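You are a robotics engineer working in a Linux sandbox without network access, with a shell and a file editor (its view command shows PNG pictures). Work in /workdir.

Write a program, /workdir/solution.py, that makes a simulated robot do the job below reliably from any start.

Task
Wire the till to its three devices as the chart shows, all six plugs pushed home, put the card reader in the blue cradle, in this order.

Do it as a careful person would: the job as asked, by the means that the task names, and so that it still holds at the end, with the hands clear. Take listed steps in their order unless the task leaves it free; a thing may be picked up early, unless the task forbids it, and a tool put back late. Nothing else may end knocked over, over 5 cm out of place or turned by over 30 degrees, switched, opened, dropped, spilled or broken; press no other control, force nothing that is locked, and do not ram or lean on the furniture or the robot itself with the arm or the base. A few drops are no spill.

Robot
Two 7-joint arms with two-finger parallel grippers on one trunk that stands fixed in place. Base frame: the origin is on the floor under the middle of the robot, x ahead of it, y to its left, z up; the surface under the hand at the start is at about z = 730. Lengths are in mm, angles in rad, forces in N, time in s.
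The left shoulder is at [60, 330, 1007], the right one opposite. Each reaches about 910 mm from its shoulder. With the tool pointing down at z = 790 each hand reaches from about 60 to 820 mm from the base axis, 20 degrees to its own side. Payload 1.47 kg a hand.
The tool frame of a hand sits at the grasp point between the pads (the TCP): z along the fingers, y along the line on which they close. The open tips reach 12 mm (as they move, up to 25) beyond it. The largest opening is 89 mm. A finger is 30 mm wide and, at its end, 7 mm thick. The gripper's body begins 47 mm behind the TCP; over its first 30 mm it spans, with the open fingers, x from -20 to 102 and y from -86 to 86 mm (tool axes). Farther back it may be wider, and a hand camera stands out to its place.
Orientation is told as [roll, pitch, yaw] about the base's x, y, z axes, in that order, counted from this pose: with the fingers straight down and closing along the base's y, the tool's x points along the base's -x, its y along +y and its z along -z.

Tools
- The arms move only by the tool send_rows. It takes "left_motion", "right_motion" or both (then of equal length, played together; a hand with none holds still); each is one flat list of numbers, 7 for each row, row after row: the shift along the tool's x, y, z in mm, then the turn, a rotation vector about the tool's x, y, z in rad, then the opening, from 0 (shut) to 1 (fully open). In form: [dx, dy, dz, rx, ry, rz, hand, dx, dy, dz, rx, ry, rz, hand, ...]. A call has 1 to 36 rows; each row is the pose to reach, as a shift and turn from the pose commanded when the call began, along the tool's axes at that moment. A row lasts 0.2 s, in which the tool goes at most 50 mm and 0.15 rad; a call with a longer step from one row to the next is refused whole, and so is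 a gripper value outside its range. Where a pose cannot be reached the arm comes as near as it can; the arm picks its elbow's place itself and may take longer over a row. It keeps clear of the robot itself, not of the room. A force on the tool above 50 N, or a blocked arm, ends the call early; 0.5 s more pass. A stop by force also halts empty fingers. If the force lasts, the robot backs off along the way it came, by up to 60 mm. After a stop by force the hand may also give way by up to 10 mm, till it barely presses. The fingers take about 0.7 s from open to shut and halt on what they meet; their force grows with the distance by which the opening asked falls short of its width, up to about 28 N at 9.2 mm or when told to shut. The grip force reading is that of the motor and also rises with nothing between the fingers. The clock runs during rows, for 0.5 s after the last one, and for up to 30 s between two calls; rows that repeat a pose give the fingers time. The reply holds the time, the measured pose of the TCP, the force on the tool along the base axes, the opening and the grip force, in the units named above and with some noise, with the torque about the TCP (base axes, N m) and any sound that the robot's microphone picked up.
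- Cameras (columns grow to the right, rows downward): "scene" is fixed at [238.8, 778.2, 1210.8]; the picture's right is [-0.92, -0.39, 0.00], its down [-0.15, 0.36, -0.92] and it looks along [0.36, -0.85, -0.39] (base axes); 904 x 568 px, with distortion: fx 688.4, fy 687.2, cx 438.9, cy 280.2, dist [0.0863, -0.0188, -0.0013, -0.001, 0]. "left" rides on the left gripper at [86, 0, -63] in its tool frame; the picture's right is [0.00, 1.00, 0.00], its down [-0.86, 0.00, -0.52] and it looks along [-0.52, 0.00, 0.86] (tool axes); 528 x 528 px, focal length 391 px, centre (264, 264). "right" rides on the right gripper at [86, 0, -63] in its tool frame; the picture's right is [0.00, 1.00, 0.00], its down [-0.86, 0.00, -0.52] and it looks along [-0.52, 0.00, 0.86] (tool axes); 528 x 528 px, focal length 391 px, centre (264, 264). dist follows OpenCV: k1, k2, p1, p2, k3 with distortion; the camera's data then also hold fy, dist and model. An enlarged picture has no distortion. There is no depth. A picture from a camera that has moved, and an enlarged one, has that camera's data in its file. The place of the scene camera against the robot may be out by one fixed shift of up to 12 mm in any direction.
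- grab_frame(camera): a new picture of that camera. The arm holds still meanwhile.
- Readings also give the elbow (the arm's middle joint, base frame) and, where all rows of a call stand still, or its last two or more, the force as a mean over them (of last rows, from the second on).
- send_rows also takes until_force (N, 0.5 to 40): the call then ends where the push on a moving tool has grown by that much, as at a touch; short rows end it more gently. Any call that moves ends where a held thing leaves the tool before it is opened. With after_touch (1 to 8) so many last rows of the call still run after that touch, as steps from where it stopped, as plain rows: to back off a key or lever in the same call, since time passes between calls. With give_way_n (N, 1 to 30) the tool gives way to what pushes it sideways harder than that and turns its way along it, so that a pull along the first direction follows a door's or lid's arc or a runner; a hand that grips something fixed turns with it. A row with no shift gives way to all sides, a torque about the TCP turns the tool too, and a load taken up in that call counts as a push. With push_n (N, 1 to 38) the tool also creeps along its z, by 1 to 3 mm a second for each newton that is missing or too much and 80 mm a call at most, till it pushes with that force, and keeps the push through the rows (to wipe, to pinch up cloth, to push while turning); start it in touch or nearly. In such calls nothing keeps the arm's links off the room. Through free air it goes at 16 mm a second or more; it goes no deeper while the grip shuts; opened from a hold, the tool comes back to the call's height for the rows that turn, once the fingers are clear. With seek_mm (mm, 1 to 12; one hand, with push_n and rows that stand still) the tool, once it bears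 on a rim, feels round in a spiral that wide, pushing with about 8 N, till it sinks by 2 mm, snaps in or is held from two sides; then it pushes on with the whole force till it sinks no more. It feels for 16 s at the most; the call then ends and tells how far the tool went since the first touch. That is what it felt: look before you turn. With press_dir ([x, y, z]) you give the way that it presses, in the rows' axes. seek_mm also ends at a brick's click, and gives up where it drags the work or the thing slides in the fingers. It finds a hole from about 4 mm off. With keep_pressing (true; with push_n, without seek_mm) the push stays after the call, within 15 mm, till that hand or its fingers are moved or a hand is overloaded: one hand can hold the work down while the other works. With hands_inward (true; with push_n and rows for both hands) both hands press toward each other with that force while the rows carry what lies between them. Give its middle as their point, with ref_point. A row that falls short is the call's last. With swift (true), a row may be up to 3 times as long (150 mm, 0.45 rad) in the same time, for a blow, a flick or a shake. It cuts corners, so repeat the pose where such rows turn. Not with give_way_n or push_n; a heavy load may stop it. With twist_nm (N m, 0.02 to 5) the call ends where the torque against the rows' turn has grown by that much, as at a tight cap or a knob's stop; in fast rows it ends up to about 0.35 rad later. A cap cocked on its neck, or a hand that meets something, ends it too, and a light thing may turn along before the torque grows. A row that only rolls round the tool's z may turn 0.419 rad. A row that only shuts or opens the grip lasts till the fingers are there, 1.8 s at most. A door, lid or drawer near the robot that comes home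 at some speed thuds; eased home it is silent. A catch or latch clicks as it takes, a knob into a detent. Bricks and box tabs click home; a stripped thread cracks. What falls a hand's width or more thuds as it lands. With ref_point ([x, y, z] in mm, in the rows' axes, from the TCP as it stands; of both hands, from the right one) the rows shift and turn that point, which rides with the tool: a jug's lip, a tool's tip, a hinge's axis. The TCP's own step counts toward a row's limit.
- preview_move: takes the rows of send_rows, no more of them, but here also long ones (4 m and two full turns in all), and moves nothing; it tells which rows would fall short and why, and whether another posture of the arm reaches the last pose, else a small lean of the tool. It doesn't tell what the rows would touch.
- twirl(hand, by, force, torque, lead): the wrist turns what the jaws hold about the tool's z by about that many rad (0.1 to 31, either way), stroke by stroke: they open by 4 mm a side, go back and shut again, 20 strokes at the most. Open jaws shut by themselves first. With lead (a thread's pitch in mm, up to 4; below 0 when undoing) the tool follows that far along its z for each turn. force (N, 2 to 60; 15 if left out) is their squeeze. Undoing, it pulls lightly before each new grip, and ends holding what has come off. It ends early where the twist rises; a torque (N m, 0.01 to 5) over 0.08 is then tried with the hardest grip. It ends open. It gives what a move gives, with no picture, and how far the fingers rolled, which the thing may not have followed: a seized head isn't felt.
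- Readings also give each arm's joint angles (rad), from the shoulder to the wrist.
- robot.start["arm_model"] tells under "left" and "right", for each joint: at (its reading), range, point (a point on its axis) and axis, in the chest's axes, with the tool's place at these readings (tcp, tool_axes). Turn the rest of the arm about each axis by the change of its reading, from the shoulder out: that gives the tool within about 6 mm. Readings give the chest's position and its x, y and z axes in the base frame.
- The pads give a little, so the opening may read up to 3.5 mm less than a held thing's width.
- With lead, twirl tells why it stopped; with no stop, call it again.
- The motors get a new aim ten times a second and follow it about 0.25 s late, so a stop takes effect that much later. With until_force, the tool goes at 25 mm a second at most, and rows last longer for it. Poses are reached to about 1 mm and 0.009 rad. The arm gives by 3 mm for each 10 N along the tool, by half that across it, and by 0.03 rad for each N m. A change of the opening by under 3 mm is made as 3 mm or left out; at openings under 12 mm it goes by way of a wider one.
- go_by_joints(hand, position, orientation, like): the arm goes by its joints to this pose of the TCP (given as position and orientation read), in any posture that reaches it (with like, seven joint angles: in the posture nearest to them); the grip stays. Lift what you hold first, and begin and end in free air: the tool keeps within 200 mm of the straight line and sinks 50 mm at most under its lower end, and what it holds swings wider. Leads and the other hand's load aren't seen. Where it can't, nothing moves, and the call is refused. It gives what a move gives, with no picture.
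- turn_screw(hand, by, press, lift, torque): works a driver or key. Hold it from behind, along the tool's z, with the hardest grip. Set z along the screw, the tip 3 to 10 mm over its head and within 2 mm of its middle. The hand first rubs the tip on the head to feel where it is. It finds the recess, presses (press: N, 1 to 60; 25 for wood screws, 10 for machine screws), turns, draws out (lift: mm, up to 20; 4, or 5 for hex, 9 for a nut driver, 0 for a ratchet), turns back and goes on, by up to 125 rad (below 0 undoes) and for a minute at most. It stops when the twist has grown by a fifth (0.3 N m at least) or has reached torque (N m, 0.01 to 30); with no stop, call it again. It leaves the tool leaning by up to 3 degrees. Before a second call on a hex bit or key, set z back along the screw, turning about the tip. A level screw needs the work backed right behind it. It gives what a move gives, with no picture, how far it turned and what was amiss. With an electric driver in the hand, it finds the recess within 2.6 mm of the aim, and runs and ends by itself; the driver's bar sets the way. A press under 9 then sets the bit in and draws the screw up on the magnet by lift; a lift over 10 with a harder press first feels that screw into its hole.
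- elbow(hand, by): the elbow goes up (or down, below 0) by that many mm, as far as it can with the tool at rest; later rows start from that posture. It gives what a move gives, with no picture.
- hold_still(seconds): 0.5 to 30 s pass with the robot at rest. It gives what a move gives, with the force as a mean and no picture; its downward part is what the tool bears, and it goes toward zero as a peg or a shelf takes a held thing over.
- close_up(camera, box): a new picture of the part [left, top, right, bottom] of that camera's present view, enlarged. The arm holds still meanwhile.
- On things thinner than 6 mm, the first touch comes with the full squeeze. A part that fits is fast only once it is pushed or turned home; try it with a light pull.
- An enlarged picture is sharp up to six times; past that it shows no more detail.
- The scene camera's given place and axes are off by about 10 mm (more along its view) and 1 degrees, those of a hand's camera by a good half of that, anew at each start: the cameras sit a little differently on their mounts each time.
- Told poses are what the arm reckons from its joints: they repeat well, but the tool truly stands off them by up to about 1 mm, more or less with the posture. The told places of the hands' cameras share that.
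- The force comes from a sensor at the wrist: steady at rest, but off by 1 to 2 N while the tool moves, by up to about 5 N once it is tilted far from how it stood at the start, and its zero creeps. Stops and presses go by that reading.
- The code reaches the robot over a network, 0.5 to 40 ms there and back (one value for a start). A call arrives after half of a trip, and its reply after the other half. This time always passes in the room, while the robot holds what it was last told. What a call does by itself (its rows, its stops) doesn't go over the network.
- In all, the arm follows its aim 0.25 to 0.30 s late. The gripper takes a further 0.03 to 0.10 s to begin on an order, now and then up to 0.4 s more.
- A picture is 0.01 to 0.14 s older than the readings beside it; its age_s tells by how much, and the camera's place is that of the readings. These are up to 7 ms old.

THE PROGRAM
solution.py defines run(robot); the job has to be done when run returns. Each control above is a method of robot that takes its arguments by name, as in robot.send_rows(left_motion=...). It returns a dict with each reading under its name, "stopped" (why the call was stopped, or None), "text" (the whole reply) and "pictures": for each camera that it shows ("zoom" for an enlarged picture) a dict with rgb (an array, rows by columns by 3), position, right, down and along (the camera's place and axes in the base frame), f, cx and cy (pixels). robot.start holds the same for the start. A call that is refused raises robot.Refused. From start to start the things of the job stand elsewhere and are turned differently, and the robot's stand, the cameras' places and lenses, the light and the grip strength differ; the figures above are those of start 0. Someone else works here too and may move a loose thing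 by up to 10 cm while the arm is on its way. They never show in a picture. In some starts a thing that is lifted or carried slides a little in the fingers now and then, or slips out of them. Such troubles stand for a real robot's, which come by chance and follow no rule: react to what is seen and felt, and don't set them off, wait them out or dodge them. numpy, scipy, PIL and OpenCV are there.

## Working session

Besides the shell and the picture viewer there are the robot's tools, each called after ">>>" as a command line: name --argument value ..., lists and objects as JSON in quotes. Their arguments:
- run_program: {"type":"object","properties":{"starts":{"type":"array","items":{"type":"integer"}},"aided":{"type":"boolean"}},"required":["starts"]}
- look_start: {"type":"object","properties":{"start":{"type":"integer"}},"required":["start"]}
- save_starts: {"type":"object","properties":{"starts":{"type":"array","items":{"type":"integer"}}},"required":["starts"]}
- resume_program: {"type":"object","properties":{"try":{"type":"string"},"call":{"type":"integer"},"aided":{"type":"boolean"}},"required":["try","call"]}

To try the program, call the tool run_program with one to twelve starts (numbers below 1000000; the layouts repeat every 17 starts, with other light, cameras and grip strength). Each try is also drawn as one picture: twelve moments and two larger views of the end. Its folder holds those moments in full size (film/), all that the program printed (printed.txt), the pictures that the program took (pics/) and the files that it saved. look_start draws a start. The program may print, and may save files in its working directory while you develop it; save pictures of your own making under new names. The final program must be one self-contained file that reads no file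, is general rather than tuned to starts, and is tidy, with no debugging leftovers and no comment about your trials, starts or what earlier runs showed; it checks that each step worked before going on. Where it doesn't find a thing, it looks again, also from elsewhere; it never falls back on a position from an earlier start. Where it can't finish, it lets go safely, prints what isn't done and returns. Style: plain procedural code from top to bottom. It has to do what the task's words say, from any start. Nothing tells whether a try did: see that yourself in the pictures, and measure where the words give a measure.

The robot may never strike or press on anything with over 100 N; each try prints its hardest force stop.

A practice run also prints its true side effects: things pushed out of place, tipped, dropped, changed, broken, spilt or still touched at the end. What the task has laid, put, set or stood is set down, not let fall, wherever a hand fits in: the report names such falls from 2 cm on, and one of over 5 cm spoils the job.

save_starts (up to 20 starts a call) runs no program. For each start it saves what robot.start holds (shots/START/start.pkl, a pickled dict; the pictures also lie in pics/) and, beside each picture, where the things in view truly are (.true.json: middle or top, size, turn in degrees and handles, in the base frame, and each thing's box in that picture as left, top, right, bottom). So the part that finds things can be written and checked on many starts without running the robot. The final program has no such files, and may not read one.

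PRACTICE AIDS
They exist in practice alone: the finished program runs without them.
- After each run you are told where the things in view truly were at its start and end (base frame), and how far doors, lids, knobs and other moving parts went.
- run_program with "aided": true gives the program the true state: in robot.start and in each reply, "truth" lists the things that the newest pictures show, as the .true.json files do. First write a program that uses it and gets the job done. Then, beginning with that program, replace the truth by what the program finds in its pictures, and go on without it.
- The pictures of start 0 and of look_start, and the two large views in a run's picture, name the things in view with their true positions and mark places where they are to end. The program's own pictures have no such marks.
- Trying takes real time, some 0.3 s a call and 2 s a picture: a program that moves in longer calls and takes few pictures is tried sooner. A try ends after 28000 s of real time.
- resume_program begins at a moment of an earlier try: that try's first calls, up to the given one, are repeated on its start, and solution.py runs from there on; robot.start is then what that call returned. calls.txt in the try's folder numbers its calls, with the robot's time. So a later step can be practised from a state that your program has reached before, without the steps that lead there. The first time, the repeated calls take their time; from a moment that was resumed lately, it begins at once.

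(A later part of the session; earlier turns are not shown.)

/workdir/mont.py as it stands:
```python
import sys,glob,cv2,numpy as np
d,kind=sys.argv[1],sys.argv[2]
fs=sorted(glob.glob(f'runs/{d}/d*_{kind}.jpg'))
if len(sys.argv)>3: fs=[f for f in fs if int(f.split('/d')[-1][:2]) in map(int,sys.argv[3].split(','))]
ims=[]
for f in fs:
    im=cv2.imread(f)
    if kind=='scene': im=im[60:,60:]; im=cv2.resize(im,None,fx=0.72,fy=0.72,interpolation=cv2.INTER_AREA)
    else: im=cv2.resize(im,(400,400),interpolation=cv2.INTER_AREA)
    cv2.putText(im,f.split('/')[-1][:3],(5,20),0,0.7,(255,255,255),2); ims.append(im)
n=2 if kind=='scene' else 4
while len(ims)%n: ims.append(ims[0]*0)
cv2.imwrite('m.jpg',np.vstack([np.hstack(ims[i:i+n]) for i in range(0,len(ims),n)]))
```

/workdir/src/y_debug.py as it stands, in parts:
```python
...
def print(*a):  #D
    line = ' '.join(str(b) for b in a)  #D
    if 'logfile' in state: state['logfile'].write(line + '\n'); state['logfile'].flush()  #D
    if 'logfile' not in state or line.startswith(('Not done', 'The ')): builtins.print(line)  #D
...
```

>>> run_program --starts '[0,1,2,3,5,7,9,12]' --aided true

```text
start 0: the program ran to its end; ended at 964 s after 771 calls; force stops 0; side effects: none; picture: runs/010_start0/film.png
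truly, at the start (base frame, mm): blue lead middle [467.0, 225.0, 733.0]; blue plug middle [561.0, 318.0, 737.0], turned -88.0 degrees; blue plug middle [566.0, 138.0, 737.0], turned -88.0 degrees; yellow lead middle [422.0, 53.0, 734.0]; yellow plug middle [501.0, 181.0, 738.0], turned -79.0 degrees; yellow plug middle [544.0, -35.0, 737.0], turned -79.0 degrees; red lead middle [442.0, -166.0, 733.0]; red plug middle [568.0, -125.0, 737.0], turned -115.0 degrees; red plug middle [491.0, -288.0, 737.0], turned -115.0 degrees; card reader middle [613.0, -397.0, 744.0], turned -63.0 degrees; blue cradle top [743.0, -165.0, 760.0], turned -90.0 degrees
truly, at the end (base frame, mm): blue lead middle [549.0, 232.0, 742.0]; blue plug middle [639.0, 340.0, 754.0], turned -90.0 degrees; blue plug middle [639.0, 125.0, 754.0], turned -90.0 degrees; yellow lead middle [554.0, -145.0, 740.0]; yellow plug middle [642.0, -25.0, 754.0], turned -90.0 degrees; red lead middle [553.0, -61.0, 742.0]; red plug middle [640.0, 50.0, 754.0], turned -90.0 degrees; card reader middle [742.0, -163.0, 774.0], turned 91.0 degrees; blue cradle top [743.0, -165.0, 760.0], turned -90.0 degrees; party balloon pack middle [547.0, -540.0, 787.0], turned -88.0 degrees; party whistle pack middle [547.0, -620.0, 787.0], turned -87.0 degrees; birthday candle pack middle [547.0, -700.0, 787.0], turned -94.0 degrees; party whistle pack middle [613.0, -540.0, 787.0], turned -88.0 degrees; birthday candle pack middle [613.0, -620.0, 787.0], turned -87.0 degrees; card tray middle [580.0, -620.0, 741.0], turned -90.0 degrees; party balloon pack middle [613.0, -700.0, 787.0], turned -94.0 degrees
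The till is wired and the card reader lies in its cradle.

start 1: the program ran to its end; ended at 732 s after 584 calls; force stops 0; side effects: none; picture: runs/010_start1/film.png
truly, at the start (base frame, mm): blue lead middle [409.0, 279.0, 733.0]; blue plug middle [538.0, 309.0, 737.0], turned -120.0 degrees; blue plug middle [448.0, 153.0, 737.0], turned -120.0 degrees; yellow lead middle [546.0, 57.0, 733.0]; yellow plug middle [676.0, 131.0, 737.0], turned -108.0 degrees; yellow plug middle [609.0, -79.0, 737.0], turned -108.0 degrees; red lead middle [509.0, -243.0, 733.0]; red plug middle [618.0, -168.0, 737.0], turned -98.0 degrees; red plug middle [592.0, -346.0, 737.0], turned -98.0 degrees; card reader middle [585.0, -506.0, 744.0], turned 123.0 degrees; blue cradle top [743.0, -265.0, 760.0], turned -90.0 degrees
truly, at the end (base frame, mm): blue lead middle [549.0, 132.0, 740.0]; blue plug middle [639.0, 240.0, 754.0], turned -90.0 degrees; blue plug middle [639.0, 25.0, 754.0], turned -90.0 degrees; yellow lead middle [587.0, -281.0, 748.0]; yellow plug middle [641.0, -126.0, 754.0], turned -87.0 degrees; yellow plug middle [641.0, -395.0, 755.0], turned -90.0 degrees; red lead middle [549.0, -158.0, 740.0]; red plug middle [640.0, -50.0, 754.0], turned -89.0 degrees; red plug middle [640.0, -265.0, 754.0], turned -90.0 degrees; card reader middle [743.0, -265.0, 774.0], turned -90.0 degrees; blue cradle top [743.0, -265.0, 760.0], turned -90.0 degrees; party balloon pack middle [547.0, -640.0, 787.0], turned -88.0 degrees; party whistle pack middle [547.0, -720.0, 787.0], turned -87.0 degrees; party whistle pack middle [613.0, -640.0, 787.0], turned -88.0 degrees
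The till is wired and the card reader lies in its cradle.

start 2: the program ran to its end; ended at 915 s after 692 calls; force stops 0; side effects: none; picture: runs/010_start2/film.png
truly, at the start (base frame, mm): blue lead middle [573.0, 341.0, 733.0]; blue plug middle [680.0, 419.0, 737.0], turned -97.0 degrees; blue plug middle [658.0, 240.0, 737.0], turned -97.0 degrees; yellow lead middle [449.0, -22.0, 733.0]; yellow plug middle [506.0, 116.0, 737.0], turned -70.0 degrees; yellow plug middle [583.0, -90.0, 737.0], turned -68.0 degrees; red lead middle [483.0, -87.0, 734.0]; red plug middle [569.0, 11.0, 737.0], turned -85.0 degrees; red plug middle [590.0, -167.0, 737.0], turned -85.0 degrees; card reader middle [579.0, -381.0, 744.0], turned -175.0 degrees; blue cradle top [743.0, -165.0, 760.0], turned -90.0 degrees; tomato price ticket middle [479.0, 675.0, 757.0], turned -90.0 degrees; breadcrumb price ticket middle [479.0, 750.0, 757.0], turned -90.0 degrees; ticket holder middle [480.0, 750.0, 738.0], turned -90.0 degrees; shelf divider middle [645.0, 726.0, 762.0], turned -90.0 degrees
truly, at the end (base frame, mm): blue lead middle [549.0, 233.0, 740.0]; blue plug middle [640.0, 340.0, 754.0], turned -90.0 degrees; blue plug middle [639.0, 125.0, 754.0], turned -90.0 degrees; yellow lead middle [550.0, -159.0, 740.0]; yellow plug middle [641.0, -25.0, 754.0], turned -89.0 degrees; yellow plug middle [641.0, -295.0, 754.0], turned -90.0 degrees; red lead middle [549.0, -59.0, 741.0]; red plug middle [640.0, 50.0, 754.0], turned -89.0 degrees; red plug middle [640.0, -165.0, 754.0], turned -90.0 degrees; card reader middle [742.0, -166.0, 774.0], turned -90.0 degrees; blue cradle top [743.0, -165.0, 760.0], turned -90.0 degrees; party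 balloon pack middle [547.0, -540.0, 787.0], turned -88.0 degrees; tomato price ticket middle [479.0, 675.0, 757.0], turned -90.0 degrees; party whistle pack middle [547.0, -620.0, 787.0], turned -87.0 degrees; birthday candle pack middle [547.0, -700.0, 787.0], turned -94.0 degrees; party whistle pack middle [613.0, -540.0, 787.0], turned -88.0 degrees
The till is wired and the card reader lies in its cradle.

start 3: the program ran to its end; ended at 670 s after 540 calls; force stops 0; side effects: none; picture: runs/010_start3/film.png
truly, at the start (base frame, mm): blue lead middle [576.0, 265.0, 733.0]; blue plug middle [654.0, 372.0, 737.0], turned -79.0 degrees; blue plug middle [688.0, 195.0, 737.0], turned -79.0 degrees; yellow lead middle [536.0, -3.0, 733.0]; yellow plug middle [615.0, 124.0, 737.0], turned -79.0 degrees; yellow plug middle [656.0, -92.0, 737.0], turned -79.0 degrees; red lead middle [614.0, -173.0, 733.0]; red plug middle [754.0, -144.0, 737.0], turned -125.0 degrees; red plug middle [650.0, -291.0, 737.0], turned -125.0 degrees; card reader middle [654.0, -432.0, 744.0], turned 90.0 degrees; blue cradle top [793.0, -215.0, 760.0], turned -90.0 degrees; party balloon pack middle [597.0, -590.0, 787.0], turned -88.0 degrees; party whistle pack middle [663.0, -590.0, 787.0], turned -88.0 degrees
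truly, at the end (base frame, mm): blue lead middle [599.0, 183.0, 740.0]; blue plug middle [689.0, 290.0, 754.0], turned -90.0 degrees; blue plug middle [689.0, 75.0, 754.0], turned -90.0 degrees; yellow lead middle [602.0, -209.0, 739.0]; yellow plug middle [691.0, -75.0, 754.0], turned -91.0 degrees; yellow plug middle [691.0, -345.0, 753.0], turned -90.0 degrees; red lead middle [598.0, -117.0, 741.0]; red plug middle [690.0, 0.0, 754.0], turned -90.0 degrees; red plug middle [690.0, -215.0, 754.0], turned -90.0 degrees; card reader middle [792.0, -215.0, 774.0], turned -90.0 degrees; blue cradle top [793.0, -215.0, 760.0], turned -90.0 degrees; tomato price ticket middle [529.0, 625.0, 757.0], turned -90.0 degrees; party balloon pack middle [597.0, -590.0, 787.0], turned -88.0 degrees; breadcrumb price ticket middle [529.0, 700.0, 757.0], turned -90.0 degrees; ticket holder middle [530.0, 700.0, 738.0], turned -90.0 degrees; party whistle pack middle [597.0, -670.0, 787.0], turned -87.0 degrees
The till is wired and the card reader lies in its cradle.

start 5: the program ran to its end; ended at 736 s after 587 calls; force stops 0; side effects: none; picture: runs/010_start5/film.png
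truly, at the start (base frame, mm): blue lead middle [488.0, 331.0, 733.0]; blue plug middle [538.0, 454.0, 737.0], turned -65.0 degrees; blue plug middle [613.0, 290.0, 737.0], turned -65.0 degrees; yellow lead middle [466.0, -38.0, 734.0]; yellow plug middle [584.0, 55.0, 737.0], turned -99.0 degrees; yellow plug middle [550.0, -162.0, 738.0], turned -99.0 degrees; red lead middle [508.0, -152.0, 733.0]; red plug middle [624.0, -88.0, 737.0], turned -104.0 degrees; red plug middle [580.0, -263.0, 737.0], turned -104.0 degrees; card reader middle [530.0, -371.0, 744.0], turned -179.0 degrees; blue cradle top [743.0, -165.0, 760.0], turned -90.0 degrees
truly, at the end (base frame, mm): blue lead middle [549.0, 234.0, 741.0]; blue plug middle [639.0, 340.0, 754.0], turned -90.0 degrees; blue plug middle [639.0, 125.0, 754.0], turned -91.0 degrees; yellow lead middle [551.0, -159.0, 740.0]; red lead middle [549.0, -57.0, 741.0]; red plug middle [640.0, 50.0, 754.0], turned -91.0 degrees; red plug middle [640.0, -165.0, 754.0], turned -91.0 degrees; party balloon pack middle [547.0, -540.0, 787.0], turned -88.0 degrees; party whistle pack middle [547.0, -620.0, 787.0], turned -87.0 degrees; birthday candle pack middle [547.0, -700.0, 787.0], turned -94.0 degrees; party whistle pack middle [613.0, -540.0, 787.0], turned -88.0 degrees; birthday candle pack middle [613.0, -620.0, 787.0], turned -87.0 degrees; card tray middle [580.0, -620.0, 741.0], turned -90.0 degrees; party balloon pack middle [613.0, -700.0, 787.0], turned -94.0 degrees
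The till is wired and the card reader lies in its cradle.

start 7: the program ran to its end; ended at 741 s after 586 calls; force stops 0; side effects: none; picture: runs/010_start7/film.png
truly, at the start (base frame, mm): blue lead middle [562.0, 333.0, 733.0]; blue plug middle [661.0, 421.0, 737.0], turned -91.0 degrees; blue plug middle [657.0, 241.0, 737.0], turned -91.0 degrees; yellow lead middle [512.0, 34.0, 733.0]; yellow plug middle [579.0, 168.0, 737.0], turned -74.0 degrees; yellow plug middle [641.0, -43.0, 737.0], turned -74.0 degrees; red lead middle [562.0, -226.0, 733.0]; red plug middle [661.0, -138.0, 737.0], turned -92.0 degrees; red plug middle [656.0, -318.0, 737.0], turned -92.0 degrees; card reader middle [552.0, -427.0, 744.0], turned 168.0 degrees; blue cradle top [793.0, -215.0, 760.0], turned -90.0 degrees; tomato price ticket middle [529.0, 625.0, 757.0], turned -90.0 degrees; breadcrumb price ticket middle [529.0, 700.0, 757.0], turned -90.0 degrees; ticket holder middle [530.0, 700.0, 738.0], turned -90.0 degrees
truly, at the end (base frame, mm): blue lead middle [599.0, 182.0, 741.0]; blue plug middle [689.0, 290.0, 754.0], turned -89.0 degrees; blue plug middle [689.0, 75.0, 754.0], turned -90.0 degrees; yellow lead middle [601.0, -210.0, 743.0]; yellow plug middle [691.0, -75.0, 754.0], turned -90.0 degrees; yellow plug middle [691.0, -345.0, 755.0], turned -90.0 degrees; red lead middle [600.0, -108.0, 740.0]; red plug middle [690.0, 0.0, 754.0], turned -90.0 degrees; red plug middle [690.0, -215.0, 754.0], turned -89.0 degrees; card reader middle [793.0, -215.0, 774.0], turned -90.0 degrees; blue cradle top [793.0, -215.0, 760.0], turned -90.0 degrees; tomato price ticket middle [529.0, 625.0, 757.0], turned -90.0 degrees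; party balloon pack middle [597.0, -590.0, 787.0], turned -88.0 degrees; breadcrumb price ticket middle [529.0, 700.0, 757.0], turned -90.0 degrees; ticket holder middle [530.0, 700.0, 738.0], turned -90.0 degrees; party whistle pack middle [597.0, -670.0, 787.0], turned -87.0 degrees
The till is wired and the card reader lies in its cradle.

start 9: the program ran to its end; ended at 766 s after 635 calls; force stops 0; side effects: none; picture: runs/010_start9/film.png
truly, at the start (base frame, mm): blue lead middle [535.0, 360.0, 733.0]; blue plug middle [589.0, 481.0, 737.0], turned -67.0 degrees; blue plug middle [660.0, 316.0, 737.0], turned -67.0 degrees; yellow lead middle [439.0, 51.0, 733.0]; yellow plug middle [537.0, 165.0, 737.0], turned -87.0 degrees; yellow plug middle [545.0, -55.0, 737.0], turned -87.0 degrees; red lead middle [407.0, -46.0, 734.0]; red plug middle [505.0, 37.0, 737.0], turned -97.0 degrees; red plug middle [502.0, -145.0, 737.0], turned -94.0 degrees; card reader middle [482.0, -304.0, 744.0], turned 94.0 degrees; blue cradle top [743.0, -65.0, 760.0], turned -90.0 degrees
truly, at the end (base frame, mm): blue lead middle [549.0, 333.0, 740.0]; blue plug middle [639.0, 440.0, 754.0], turned -90.0 degrees; blue plug middle [640.0, 225.0, 754.0], turned -90.0 degrees; yellow lead middle [550.0, -60.0, 743.0]; yellow plug middle [640.0, 75.0, 755.0], turned -90.0 degrees; yellow plug middle [641.0, -195.0, 755.0], turned -90.0 degrees; red lead middle [549.0, 42.0, 740.0]; red plug middle [640.0, 150.0, 754.0], turned -90.0 degrees; red plug middle [640.0, -65.0, 754.0], turned -90.0 degrees; card reader middle [739.0, -66.0, 774.0], turned -90.0 degrees; blue cradle top [743.0, -65.0, 760.0], turned -90.0 degrees; party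 whistle pack middle [547.0, -520.0, 787.0], turned -87.0 degrees; party balloon pack middle [547.0, -440.0, 787.0], turned -88.0 degrees; birthday candle pack middle [547.0, -600.0, 787.0], turned -94.0 degrees; birthday candle pack middle [613.0, -520.0, 787.0], turned -87.0 degrees; card tray middle [580.0, -520.0, 741.0], turned -90.0 degrees
The till is wired and the card reader lies in its cradle.

start 12: the program ran to its end; ended at 1008 s after 782 calls; force stops 0; side effects: none; picture: runs/010_start12/film.png
truly, at the start (base frame, mm): blue lead middle [538.0, 393.0, 733.0]; blue plug middle [641.0, 476.0, 737.0], turned -94.0 degrees; blue plug middle [627.0, 296.0, 737.0], turned -94.0 degrees; yellow lead middle [414.0, 37.0, 733.0]; yellow plug middle [537.0, 123.0, 737.0], turned -102.0 degrees; yellow plug middle [490.0, -92.0, 737.0], turned -102.0 degrees; red lead middle [495.0, -154.0, 733.0]; red plug middle [586.0, -63.0, 737.0], turned -86.0 degrees; red plug middle [598.0, -242.0, 737.0], turned -86.0 degrees; card reader middle [502.0, -353.0, 744.0], turned 61.0 degrees; blue cradle top [743.0, -115.0, 760.0], turned -90.0 degrees
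truly, at the end (base frame, mm): blue lead middle [549.0, 283.0, 740.0]; blue plug middle [639.0, 390.0, 754.0], turned -90.0 degrees; blue plug middle [639.0, 175.0, 754.0], turned -90.0 degrees; yellow lead middle [552.0, -109.0, 742.0]; yellow plug middle [641.0, 26.0, 754.0], turned -92.0 degrees; yellow plug middle [641.0, -245.0, 754.0], turned -90.0 degrees; red lead middle [549.0, -6.0, 740.0]; red plug middle [640.0, 100.0, 754.0], turned -90.0 degrees; red plug middle [640.0, -115.0, 754.0], turned -90.0 degrees; card reader middle [742.0, -114.0, 774.0], turned 90.0 degrees; blue cradle top [743.0, -115.0, 760.0], turned -90.0 degrees; party balloon pack middle [547.0, -490.0, 787.0], turned -88.0 degrees; party whistle pack middle [547.0, -570.0, 787.0], turned -87.0 degrees; birthday candle pack middle [547.0, -650.0, 787.0], turned -94.0 degrees; party whistle pack middle [613.0, -490.0, 787.0], turned -88.0 degrees; birthday candle pack middle [613.0, -570.0, 787.0], turned -87.0 degrees
The till is wired and the card reader lies in its cradle.
```

```bash
cd /workdir && cp -r src src_v3 && cat > sumlog.py <<'E'
import sys,re,glob
for d in sorted(glob.glob(f'runs/{sys.argv[1]}_start*'),key=lambda d:int(d.split('start')[1])):
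    out=[];cur=''
    for l in open(d+'/log.txt'):
        if l.startswith('DO'):
            m=re.match(r"DO (\w+) (\w*) ?(?:\('(\w+)', '(\w+)'\))? ?(left|right) \[ ?(.*?)\]",l); st=[float(x) for x in m[6].split()]
            cur=m[1].split('_')[0][:4]+(':'+m[3][0].upper()+m[4][0] if m[3] else ':rd')+m[5][0].upper()+('^' if st[1]>4 and m[3] else '')+('' if (st[0]==-7 and st[2]==.17 and not st[3]) or not m[3] else '*')
        elif l.startswith('  try') and not l.rstrip().endswith(' 0 0'): cur+='+'
        elif 'heard' in l and 'snap' not in l: cur+='<'+re.search(r"heard: ([^']*)",l)[1]+'>'
        elif l.startswith('RESULT'): out.append(cur+('' if 'True' in l else '!FAIL')); cur=''
        elif l.startswith('SCENE') and l.split()[1]!='3': out.append('S'+l.split()[1])
        elif l.startswith(('refused','Not done','The robot')): out.append(l[:30])
    print(d.split('start')[1],' '.join(out))
E
python sumlog.py 010; grep -h 'press\|  try\|slid\|in hand\|touch \|width\|socket [bry]' runs/010_start3/log.txt | grep -v '^   [0-9]' | sed -n '4,75p' | cut -c1-150
```

```text
0 shif:YsL shif:RtR shif:YtL^* inse:YtR inse:BtL inse:BpL inse:YsR inse:RcL shif:RtR*<pop>!FAIL shif:RtR^* pull:RtL* inse:YtL inse:RtL crad:rdR
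1 shif:YsL inse:RtR inse:RcR inse:BpL shif:YsR pull:YtR* inse:YtR inse:YsR inse:BtR crad:rdR
2 shif:rdR shif:RtL pull:BpL* inse:YtR shif:RtL^*!FAIL shif:RcL inse:BpL inse:BtL inse:YsR* inse:RcL shif:RtR* inse:RtR crad:rdR
3 shif:YsL^* inse:BpL inse:YtL pull:RtL* inse:RtR inse:RcR inse:BtL inse:YsR crad:rdR
5 shif:rdR shif:YsL shif:BtL inse:YtL inse:RtR inse:RcR inse:YsR inse:BpL inse:BtR crad:rdR
7 shif:rdR shif:YsL inse:RtL inse:RcR inse:YtL inse:YsR shif:BtL inse:BpL inse:BtR+ crad:rdR
9 shif:YsL shif:YtR inse:RcL inse:RtR inse:YtL inse:YsR inse:BtL!FAIL inse:BpL inse:BtL crad:rdR
12 shif:YtR shif:RcR shif:RtL shif:YsR inse:RcR!FAIL inse:RcL inse:YtR!FAIL inse:YtL^!FAIL inse:YtR^ inse:YsR inse:RtL inse:BpL inse:BtL crad:rdR
  width 19.1
  touch True 730.3
  width 19.1
  in hand [ 0.64 -0.27 -0.41] [0.004 0.015 0.015] 0.5
  in hand [ 1.68 -0.38 -1.14] [0.002 0.    0.01 ] 0.5
socket blue [703.62 289.73 753.64] [-2.62  0.93  1.41] 1 0.38
  socket slid [-1.11 -0.03  0.49]
  try ('blue', 'printer') 0 0
  press [-10.8   0.    0.6] [ 0.  -0.1  0.2]  [ 0.004 -0.002 -0.001]
  press [-9.8 -0.2  0.6] [0.2 0.1 0.4]  [ 0.004 -0.002 -0.001]
  press [-8.8  0.2  0.7] [0.2 0.  0.3]  [ 0.004 -0.002 -0.001]
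  press [-7.6 -0.1  0.5] [0.2 0.1 0.1]  [ 0.004 -0.002 -0.001]
  press [-7.1  0.  -0.2] [-0.4  0.3 -2.2]  [ 0.004  0.001 -0.001]
  press [-6.7 -0.1 -0.3] [-1.5  0.5 -2. ]  [ 0.004  0.001 -0.001]
  press [-5.7  0.1 -0.7] [-3.   0.4  0. ]  [ 0.004  0.002 -0.003]
  press [-5.1  0.2 -0.5] [-3.9  0.7 -0.6]  [ 0.005  0.004 -0.001]
  press [-4.8  0.3 -0.5] [-5.6  1.2  0.9]  [ 0.006  0.004 -0.   ]
  press [-4.2  0.1 -0.5] [-9.1  1.3  2.5]  [0.006 0.003 0.005]
  press [-4.2  0.2 -0.4] [-8.   0.5  0.7]  [0.004 0.005 0.004]
  press [-3.2  0.2 -0.4] [-8.5  0.2  0.7]  [0.004 0.005 0.004]
  press [-2.9  0.2 -0.4] [-10.3   0.4   1.3]  [0.004 0.007 0.004]
  press [-2.4  0.3 -0.5] [-12.5   0.7   2.5]  [0.005 0.009 0.004]
  press [-2.2  0.3 -0.4] [-13.2   0.9   2.8]  [0.006 0.009 0.003]
  press [-1.7  0.3 -0.3] [-15.7   1.2   4. ]  [0.006 0.01  0.004]
  press [ 2.   0.5 -0.4] [-7.9  0.6  1. ] SNAP [0.005 0.005 0.002]
  press [ 2.2  0.4 -0.3] [-9.2  0.3  0.2] SNAP [0.005 0.009 0.002]
  press [ 2.2  0.3 -0.3] [-12.3   0.4   1.2] SNAP [0.005 0.01  0.002]
  press [ 2.2  0.4 -0.3] [-14.8   0.7   2.3] SNAP [0.007 0.012 0.005]
  touch True 730.6
  width 19.1
  in hand [ 0.73 -0.35 -0.56] [0.011 0.018 0.015] 0.75
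  in hand [ 1.95 -0.5  -1.41] [0.009 0.002 0.007] 0.7
socket yellow [705.61 -75.04 753.34] [-0.62  1.16  1.1 ] 1 0.17
  socket slid [-1.99 -0.05  0.85]
  try ('yellow', 'till') 0 0
  press [-14.7  -0.3   0.3] [0.  0.1 0.3]  [ 0.002 -0.004 -0.003]
  press [-13.9  -0.2   0.5] [-0.1  0.3  0.2]  [ 0.002 -0.004 -0.003]
  press [-12.7  -0.5   0.3] [0.  0.2 0.6]  [ 0.002 -0.004 -0.003]
  press [-12.   -0.2   0.2] [0.2 0.  0.6]  [ 0.002 -0.004 -0.003]
  press [-10.9  -0.3  -0.2] [-0.4  0.2  0.5]  [ 0.003 -0.005 -0.003]
  press [-10.1   0.1  -0.2] [-0.5  0.5 -0.1]  [ 0.003 -0.005 -0.003]
  press [-9.6  0.2 -0.6] [-1.8  0.7 -1.6]  [ 0.004 -0.002 -0.003]
  press [-8.6  0.3 -0.6] [-3.9  1.3 -1. ]  [ 0.004  0.    -0.003]
  press [-8.2  0.3 -0.6] [-4.3  1.2 -1. ]  [ 0.004  0.    -0.003]
  press [-7.5  0.5 -0.5] [-6.3  2.6 -0.6]  [ 0.006  0.002 -0.001]
  press [-7.2  0.5 -0.5] [-7.5  3.  -0.7]  [ 0.005  0.004 -0.001]
  press [-5.4  0.3 -0.3] [-4.4  1.5 -1.5]  [ 0.003  0.    -0.003]
  press [-4.5  0.3 -0.5] [-6.6  2.3 -0.5]  [ 0.005  0.004 -0.003]
  press [-4.2  0.4 -0.5] [-7.4  1.9  0.7]  [ 0.004  0.002 -0.003]
  press [-4.   0.4 -0.4] [-9.1  2.5  0.5]  [ 0.005  0.005 -0.003]
  press [-3.8  0.2 -0.5] [-11.3   3.5   1.4]  [ 0.005  0.007 -0.003]
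  press [-3.7  0.2 -0.4] [-12.    3.8   1.8]  [ 0.005  0.007 -0.003]
  press [-3.4  0.3 -0.4] [-13.4   3.8   2. ]  [ 0.005  0.009 -0.004]
  press [-2.9  0.3 -0. ] [-14.9   4.3   1.7]  [ 0.005  0.011 -0.004]
  press [-2.8  0.4 -0. ] [-15.2   3.6   1.9]  [ 0.005  0.011 -0.006]
  press [ 1.   0.5 -0.3] [-8.7  0.9  0.2] SNAP [ 0.     0.007 -0.008]
  press [ 1.1  0.4 -0.3] [-10.5   1.2   0.9] SNAP [ 0.002  0.007 -0.007]
  press [ 1.   0.4 -0.2] [-13.    2.3   1.6] SNAP [ 0.001  0.01  -0.005]
  press [ 1.1  0.3 -0.1] [-15.1   2.9   1.5] SNAP [ 0.003  0.011 -0.005]
  touch True 730.3
  touch True 729.9
  width 14.8
  in hand [-0.27 -0.26 -0.34] [0.004 0.016 0.013] 0.6
  in hand [ 1.67 -0.41 -1.72] [ 0.004 -0.021  0.008] 0.75
socket red [705.91  -0.98 752.56] [-0.32  0.22  0.32] 1 0.16
  socket slid [-2.16  0.01  0.95]
  try ('red', 'till') 0 0
  press [-11.8  -0.3  -0.2] [ 0.  -0.2  0. ]  [-0.005 -0.     0.007]
  press [-10.9  -0.5  -0.1] [0.2 0.  0. ]  [-0.005 -0.     0.007]
  press [-9.9 -0.4 -0.1] [ 0.1 -0.3  0. ]  [-0.005 -0.     0.007]
  press [-8.6 -0.5 -0. ] [ 0.6 -0.3 -0.1]  [-0.005 -0.     0.007]
  press [-7.7 -0.5  0.2] [ 0.1  0.2 -0.1]  [-0.005 -0.     0.007]
```

View /workdir/runs/010_start1/film.png

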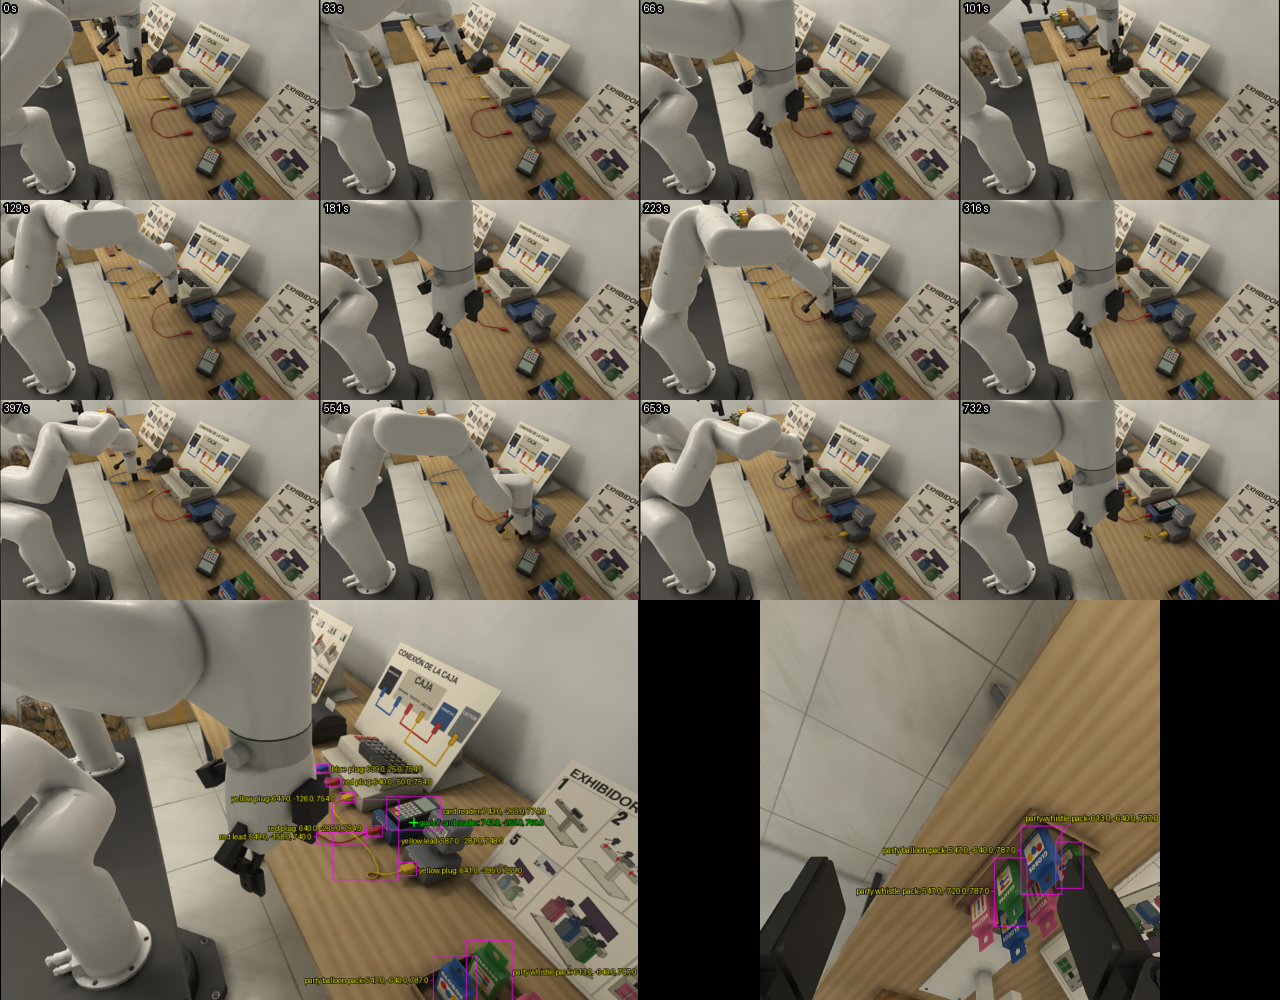

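```bash
cd /workdir && cat > pstat.py <<'E'
import sys,re,glob,numpy as np
num=lambda s:np.array([float(x) for x in s.split()])
for d in sorted(glob.glob(f'runs/{sys.argv[1]}_start*'),key=lambda d:int(d.split('start')[1])):
    P=[];name='';slid=ih=None
    def flush():
        global P
        if not P: return
        pos=np.array([p[0] for p in P]);F=np.array([p[1] for p in P]);sn=[p[2] for p in P]
        k=sn.index(True) if True in sn else len(P); end=pos[-1]
        d9=pos[np.argmax(-F[:,0]>9),0]-end[0]
        print(d.split('start')[1],name,'SNAP' if True in sn else 'no  ','n',len(P),'peak %.0f'%(-F[:k,0]).max(),'lastF %.0f'%-F[-1,0],'end',end,'9N at %.1f'%d9,'slid',slid,'ih',ih); P=[]
    for l in open(d+'/log.txt'):
        if l.startswith('  press'):
            b=re.findall(r'\[(.*?)\]',l); P.append((num(b[0]),num(b[1]),'SNAP' in l))
        elif not l.startswith('   '):
            flush()
            if l.startswith('  try'): name=re.sub(r"[(),']",'',l[6:].strip())
            if 'slid' in l: slid=num(re.findall(r'\[(.*?)\]',l)[0])[2]
            if l.startswith('  in hand'): ih=(ih+' ' if ih and len(ih.split())<2 else '')+l.split()[-1]
E
python pstat.py 010; python mont.py 010_start1 scene; cp m.jpg m1.jpg;  python mont.py 010_start0 scene
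```

```text
0 yellow till 0 0 SNAP n 25 peak 16 lastF 14 end [ 1.2  0.5 -0.4] 9N at -5.2 slid 0.93 ih 0.7 0.75
0 blue till 0 0 SNAP n 21 peak 13 lastF 16 end [ 1.3 -0.5 -0.1] 9N at -5.7 slid 0.41 ih 0.45 0.5
0 blue printer 0 0 SNAP n 20 peak 15 lastF 15 end [ 1.4 -0.2  0. ] 9N at -4.9 slid 0.29 ih 0.45 0.5
0 yellow scanner 0 0 SNAP n 23 peak 15 lastF 15 end [ 1.1  0.3 -0.2] 9N at -5.2 slid 0.83 ih 0.75 0.8
0 red cradle 0 0 SNAP n 35 peak 13 lastF 6 end [ 0.7 -0.2  0.3] 9N at -5.2 slid 1.15 ih 0.45 0.45
0 yellow till 0 0 SNAP n 26 peak 15 lastF 17 end [ 1.7 -0.6 -0.4] 9N at -4.8 slid 0.76 ih 0.5 0.5
0 red till 0 0 SNAP n 21 peak 15 lastF 15 end [ 0.9 -0.6  0. ] 9N at -4.9 slid 0.59 ih 0.55 0.55
1 red till 0 0 SNAP n 22 peak 15 lastF 15 end [ 1.  -0.6 -0.2] 9N at -5.2 slid 0.46 ih 0.5 0.5
1 red cradle 0 0 SNAP n 21 peak 15 lastF 15 end [ 0.2 -0.2  0.2] 9N at -5.4 slid 1.44 ih 0.45 0.5
1 blue printer 0 0 SNAP n 19 peak 14 lastF 14 end [-0.1  0.3  0.2] 9N at -5.0 slid -0.3 ih 0.5 0.5
1 yellow till 0 0 SNAP n 29 peak 23 lastF 16 end [ 3.9 -0.3 -1.7] 9N at -5.5 slid 0.66 ih 0.5 0.8
1 yellow scanner 0 0 SNAP n 26 peak 18 lastF 18 end [ 2.4 -0.4 -1.1] 9N at -4.9 slid 1.06 ih 0.5 0.8
1 blue till 0 0 SNAP n 21 peak 14 lastF 16 end [ 1.5 -0.1 -0.4] 9N at -6.4 slid 0.24 ih 0.45 0.5
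2 yellow till 0 0 SNAP n 25 peak 16 lastF 14 end [ 1.9 -0.9 -0.7] 9N at -5.1 slid 0.96 ih 0.45 0.45
2 blue printer 0 0 SNAP n 20 peak 16 lastF 15 end [ 1.  -0.  -0.2] 9N at -5.3 slid 0.16 ih 0.55 0.65
2 blue till 0 0 SNAP n 21 peak 15 lastF 15 end [ 1.6 -0.6 -0.4] 9N at -5.1 slid 0.24 ih 0.65 0.65
2 yellow scanner 0 0 SNAP n 25 peak 15 lastF 16 end [ 1.7 -0.6 -0.6] 9N at -5.1 slid 1.0 ih 0.45 0.55
2 red cradle 0 0 SNAP n 35 peak 15 lastF 8 end [-0.2 -0.3  0.4] 9N at -5.0 slid 1.18 ih 0.4 0.45
2 red till 0 0 SNAP n 24 peak 14 lastF 15 end [ 1.9 -0.8 -0.3] 9N at -6.7 slid 0.65 ih 0.4 0.45
3 blue printer 0 0 SNAP n 20 peak 16 lastF 15 end [ 2.2  0.4 -0.3] 9N at -6.4 slid 0.49 ih 0.5 0.5
3 yellow till 0 0 SNAP n 24 peak 15 lastF 15 end [ 1.1  0.3 -0.1] 9N at -5.1 slid 0.85 ih 0.75 0.7
3 red till 0 0 SNAP n 23 peak 15 lastF 15 end [ 3.   0.5 -0.9] 9N at -5.1 slid 0.95 ih 0.6 0.75
3 red cradle 0 0 SNAP n 19 peak 15 lastF 14 end [0.5 0.4 0.3] 9N at -5.2 slid 1.37 ih 0.4 0.45
3 blue till 0 0 SNAP n 21 peak 14 lastF 15 end [ 1.8  0.2 -0.5] 9N at -6.7 slid 0.29 ih 0.55 0.55
3 yellow scanner 0 0 SNAP n 22 peak 19 lastF 15 end [-0.5  0.3  0.1] 9N at -6.3 slid 1.16 ih 0.5 0.6
5 yellow till 0 0 SNAP n 35 peak 27 lastF 15 end [ 3.   0.3 -1.1] 9N at -5.2 slid 0.82 ih 0.55 0.75
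5 red till 0 0 SNAP n 21 peak 14 lastF 16 end [ 1.4  1.1 -0.6] 9N at -4.9 slid 0.63 ih 0.75 0.75
5 red cradle 0 0 SNAP n 21 peak 15 lastF 15 end [-0.4  0.7  0.3] 9N at -5.0 slid 1.38 ih 0.65 0.7
5 yellow scanner 0 0 SNAP n 23 peak 13 lastF 14 end [ 0.8  0.7 -0.2] 9N at -5.4 slid 0.71 ih 0.7 0.7
5 blue printer 0 0 SNAP n 21 peak 15 lastF 15 end [ 1.5  0.1 -0.1] 9N at -5.6 slid 0.86 ih 0.5 0.5
5 blue till 0 0 SNAP n 22 peak 15 lastF 14 end [ 1.8  0.9 -0.1] 9N at -5.1 slid 0.53 ih 0.45 0.5
7 red till 0 0 SNAP n 20 peak 15 lastF 15 end [ 0.6 -0.5  0.2] 9N at -5.3 slid 0.41 ih 0.45 0.45
7 red cradle 0 0 SNAP n 20 peak 15 lastF 16 end [-0.2 -0.7  0.4] 9N at -5.5 slid 1.26 ih 0.45 0.5
7 yellow till 0 0 SNAP n 24 peak 15 lastF 16 end [ 1.7 -0.5 -0.5] 9N at -4.9 slid 0.6 ih 0.5 0.65
7 yellow scanner 0 0 SNAP n 26 peak 16 lastF 15 end [ 2.6 -0.1 -1.1] 9N at -5.0 slid 0.86 ih 0.45 0.7
7 blue printer 0 0 SNAP n 20 peak 14 lastF 14 end [ 1.3 -0.3 -0.4] 9N at -5.4 slid 0.35 ih 0.6 0.55
7 blue till 0 0 no   n 8 peak 10 lastF 10 end [-7.7  1.6  0. ] 9N at 0.0 slid 0.5 ih 0.45 0.5
7 blue till 0 1.8 SNAP n 19 peak 16 lastF 14 end [ 1.  -0.4  0.2] 9N at -6.4 slid 0.5 ih 0.45 0.5
9 red cradle 0 0 SNAP n 23 peak 14 lastF 17 end [ 2.3 -0.2 -0.2] 9N at -5.0 slid 3.21 ih 0.35 0.4
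9 red till 0 0 SNAP n 23 peak 15 lastF 15 end [ 1.5  0.4 -0.2] 9N at -5.0 slid 1.11 ih 0.55 0.5
9 yellow till 0 0 no   n 35 peak 30 lastF 29 end [ 0.7 -0.6 -1.6] 9N at -5.3 slid 2.64 ih 0.5 0.8
9 yellow till 0 0 SNAP n 34 peak 23 lastF 20 end [ 6.7 -0.1 -3.8] 9N at -3.9 slid 1.92 ih 0.95 0.95
9 yellow scanner 0 0 SNAP n 33 peak 28 lastF 20 end [ 6.6  0.5 -2.3] 9N at -7.1 slid 1.59 ih 0.65 0.8
9 blue printer 0 0 SNAP n 21 peak 15 lastF 14 end [ 3.8 -0.1 -0.8] 9N at -5.5 slid 2.42 ih 0.45 0.45
9 blue till 0 0 SNAP n 23 peak 14 lastF 16 end [ 3.5 -0.3 -0.7] 9N at -5.1 slid 1.75 ih 0.6 0.6
12 red cradle 0 0 SNAP n 23 peak 13 lastF 15 end [ 1.1 -0.4  0.3] 9N at -5.5 slid 1.65 ih 0.4 0.4
12 yellow till 0 0 no   n 34 peak 31 lastF 31 end [-0.1  0.1 -1.4] 9N at -1.8 slid 0.75 ih 0.45 0.7
12 yellow till 0 0 no   n 27 peak 31 lastF 31 end [ 2.5  1.7 -4.5] 9N at -3.9 slid 0.75 ih 0.45 0.7
12 yellow till 0 0 SNAP n 12 peak 20 lastF 19 end [ 4.5  0.9 -3.7] 9N at -1.4 slid 0.75 ih 0.45 0.7
12 yellow scanner 0 0 SNAP n 25 peak 14 lastF 15 end [ 1.8 -0.7 -0.8] 9N at -5.4 slid 0.96 ih 0.5 0.45
12 red till 0 0 SNAP n 21 peak 14 lastF 15 end [ 1.1 -0.3 -0.2] 9N at -4.8 slid 0.76 ih 0.55 0.55
12 blue printer 0 0 SNAP n 22 peak 14 lastF 15 end [ 1.9  0.1 -0.2] 9N at -6.6 slid 0.51 ih 0.5 0.5
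12 blue till 0 0 SNAP n 20 peak 15 lastF 15 end [ 2.1 -0.2 -0.6] 9N at -5.3 slid 0.69 ih 0.5 0.5
```

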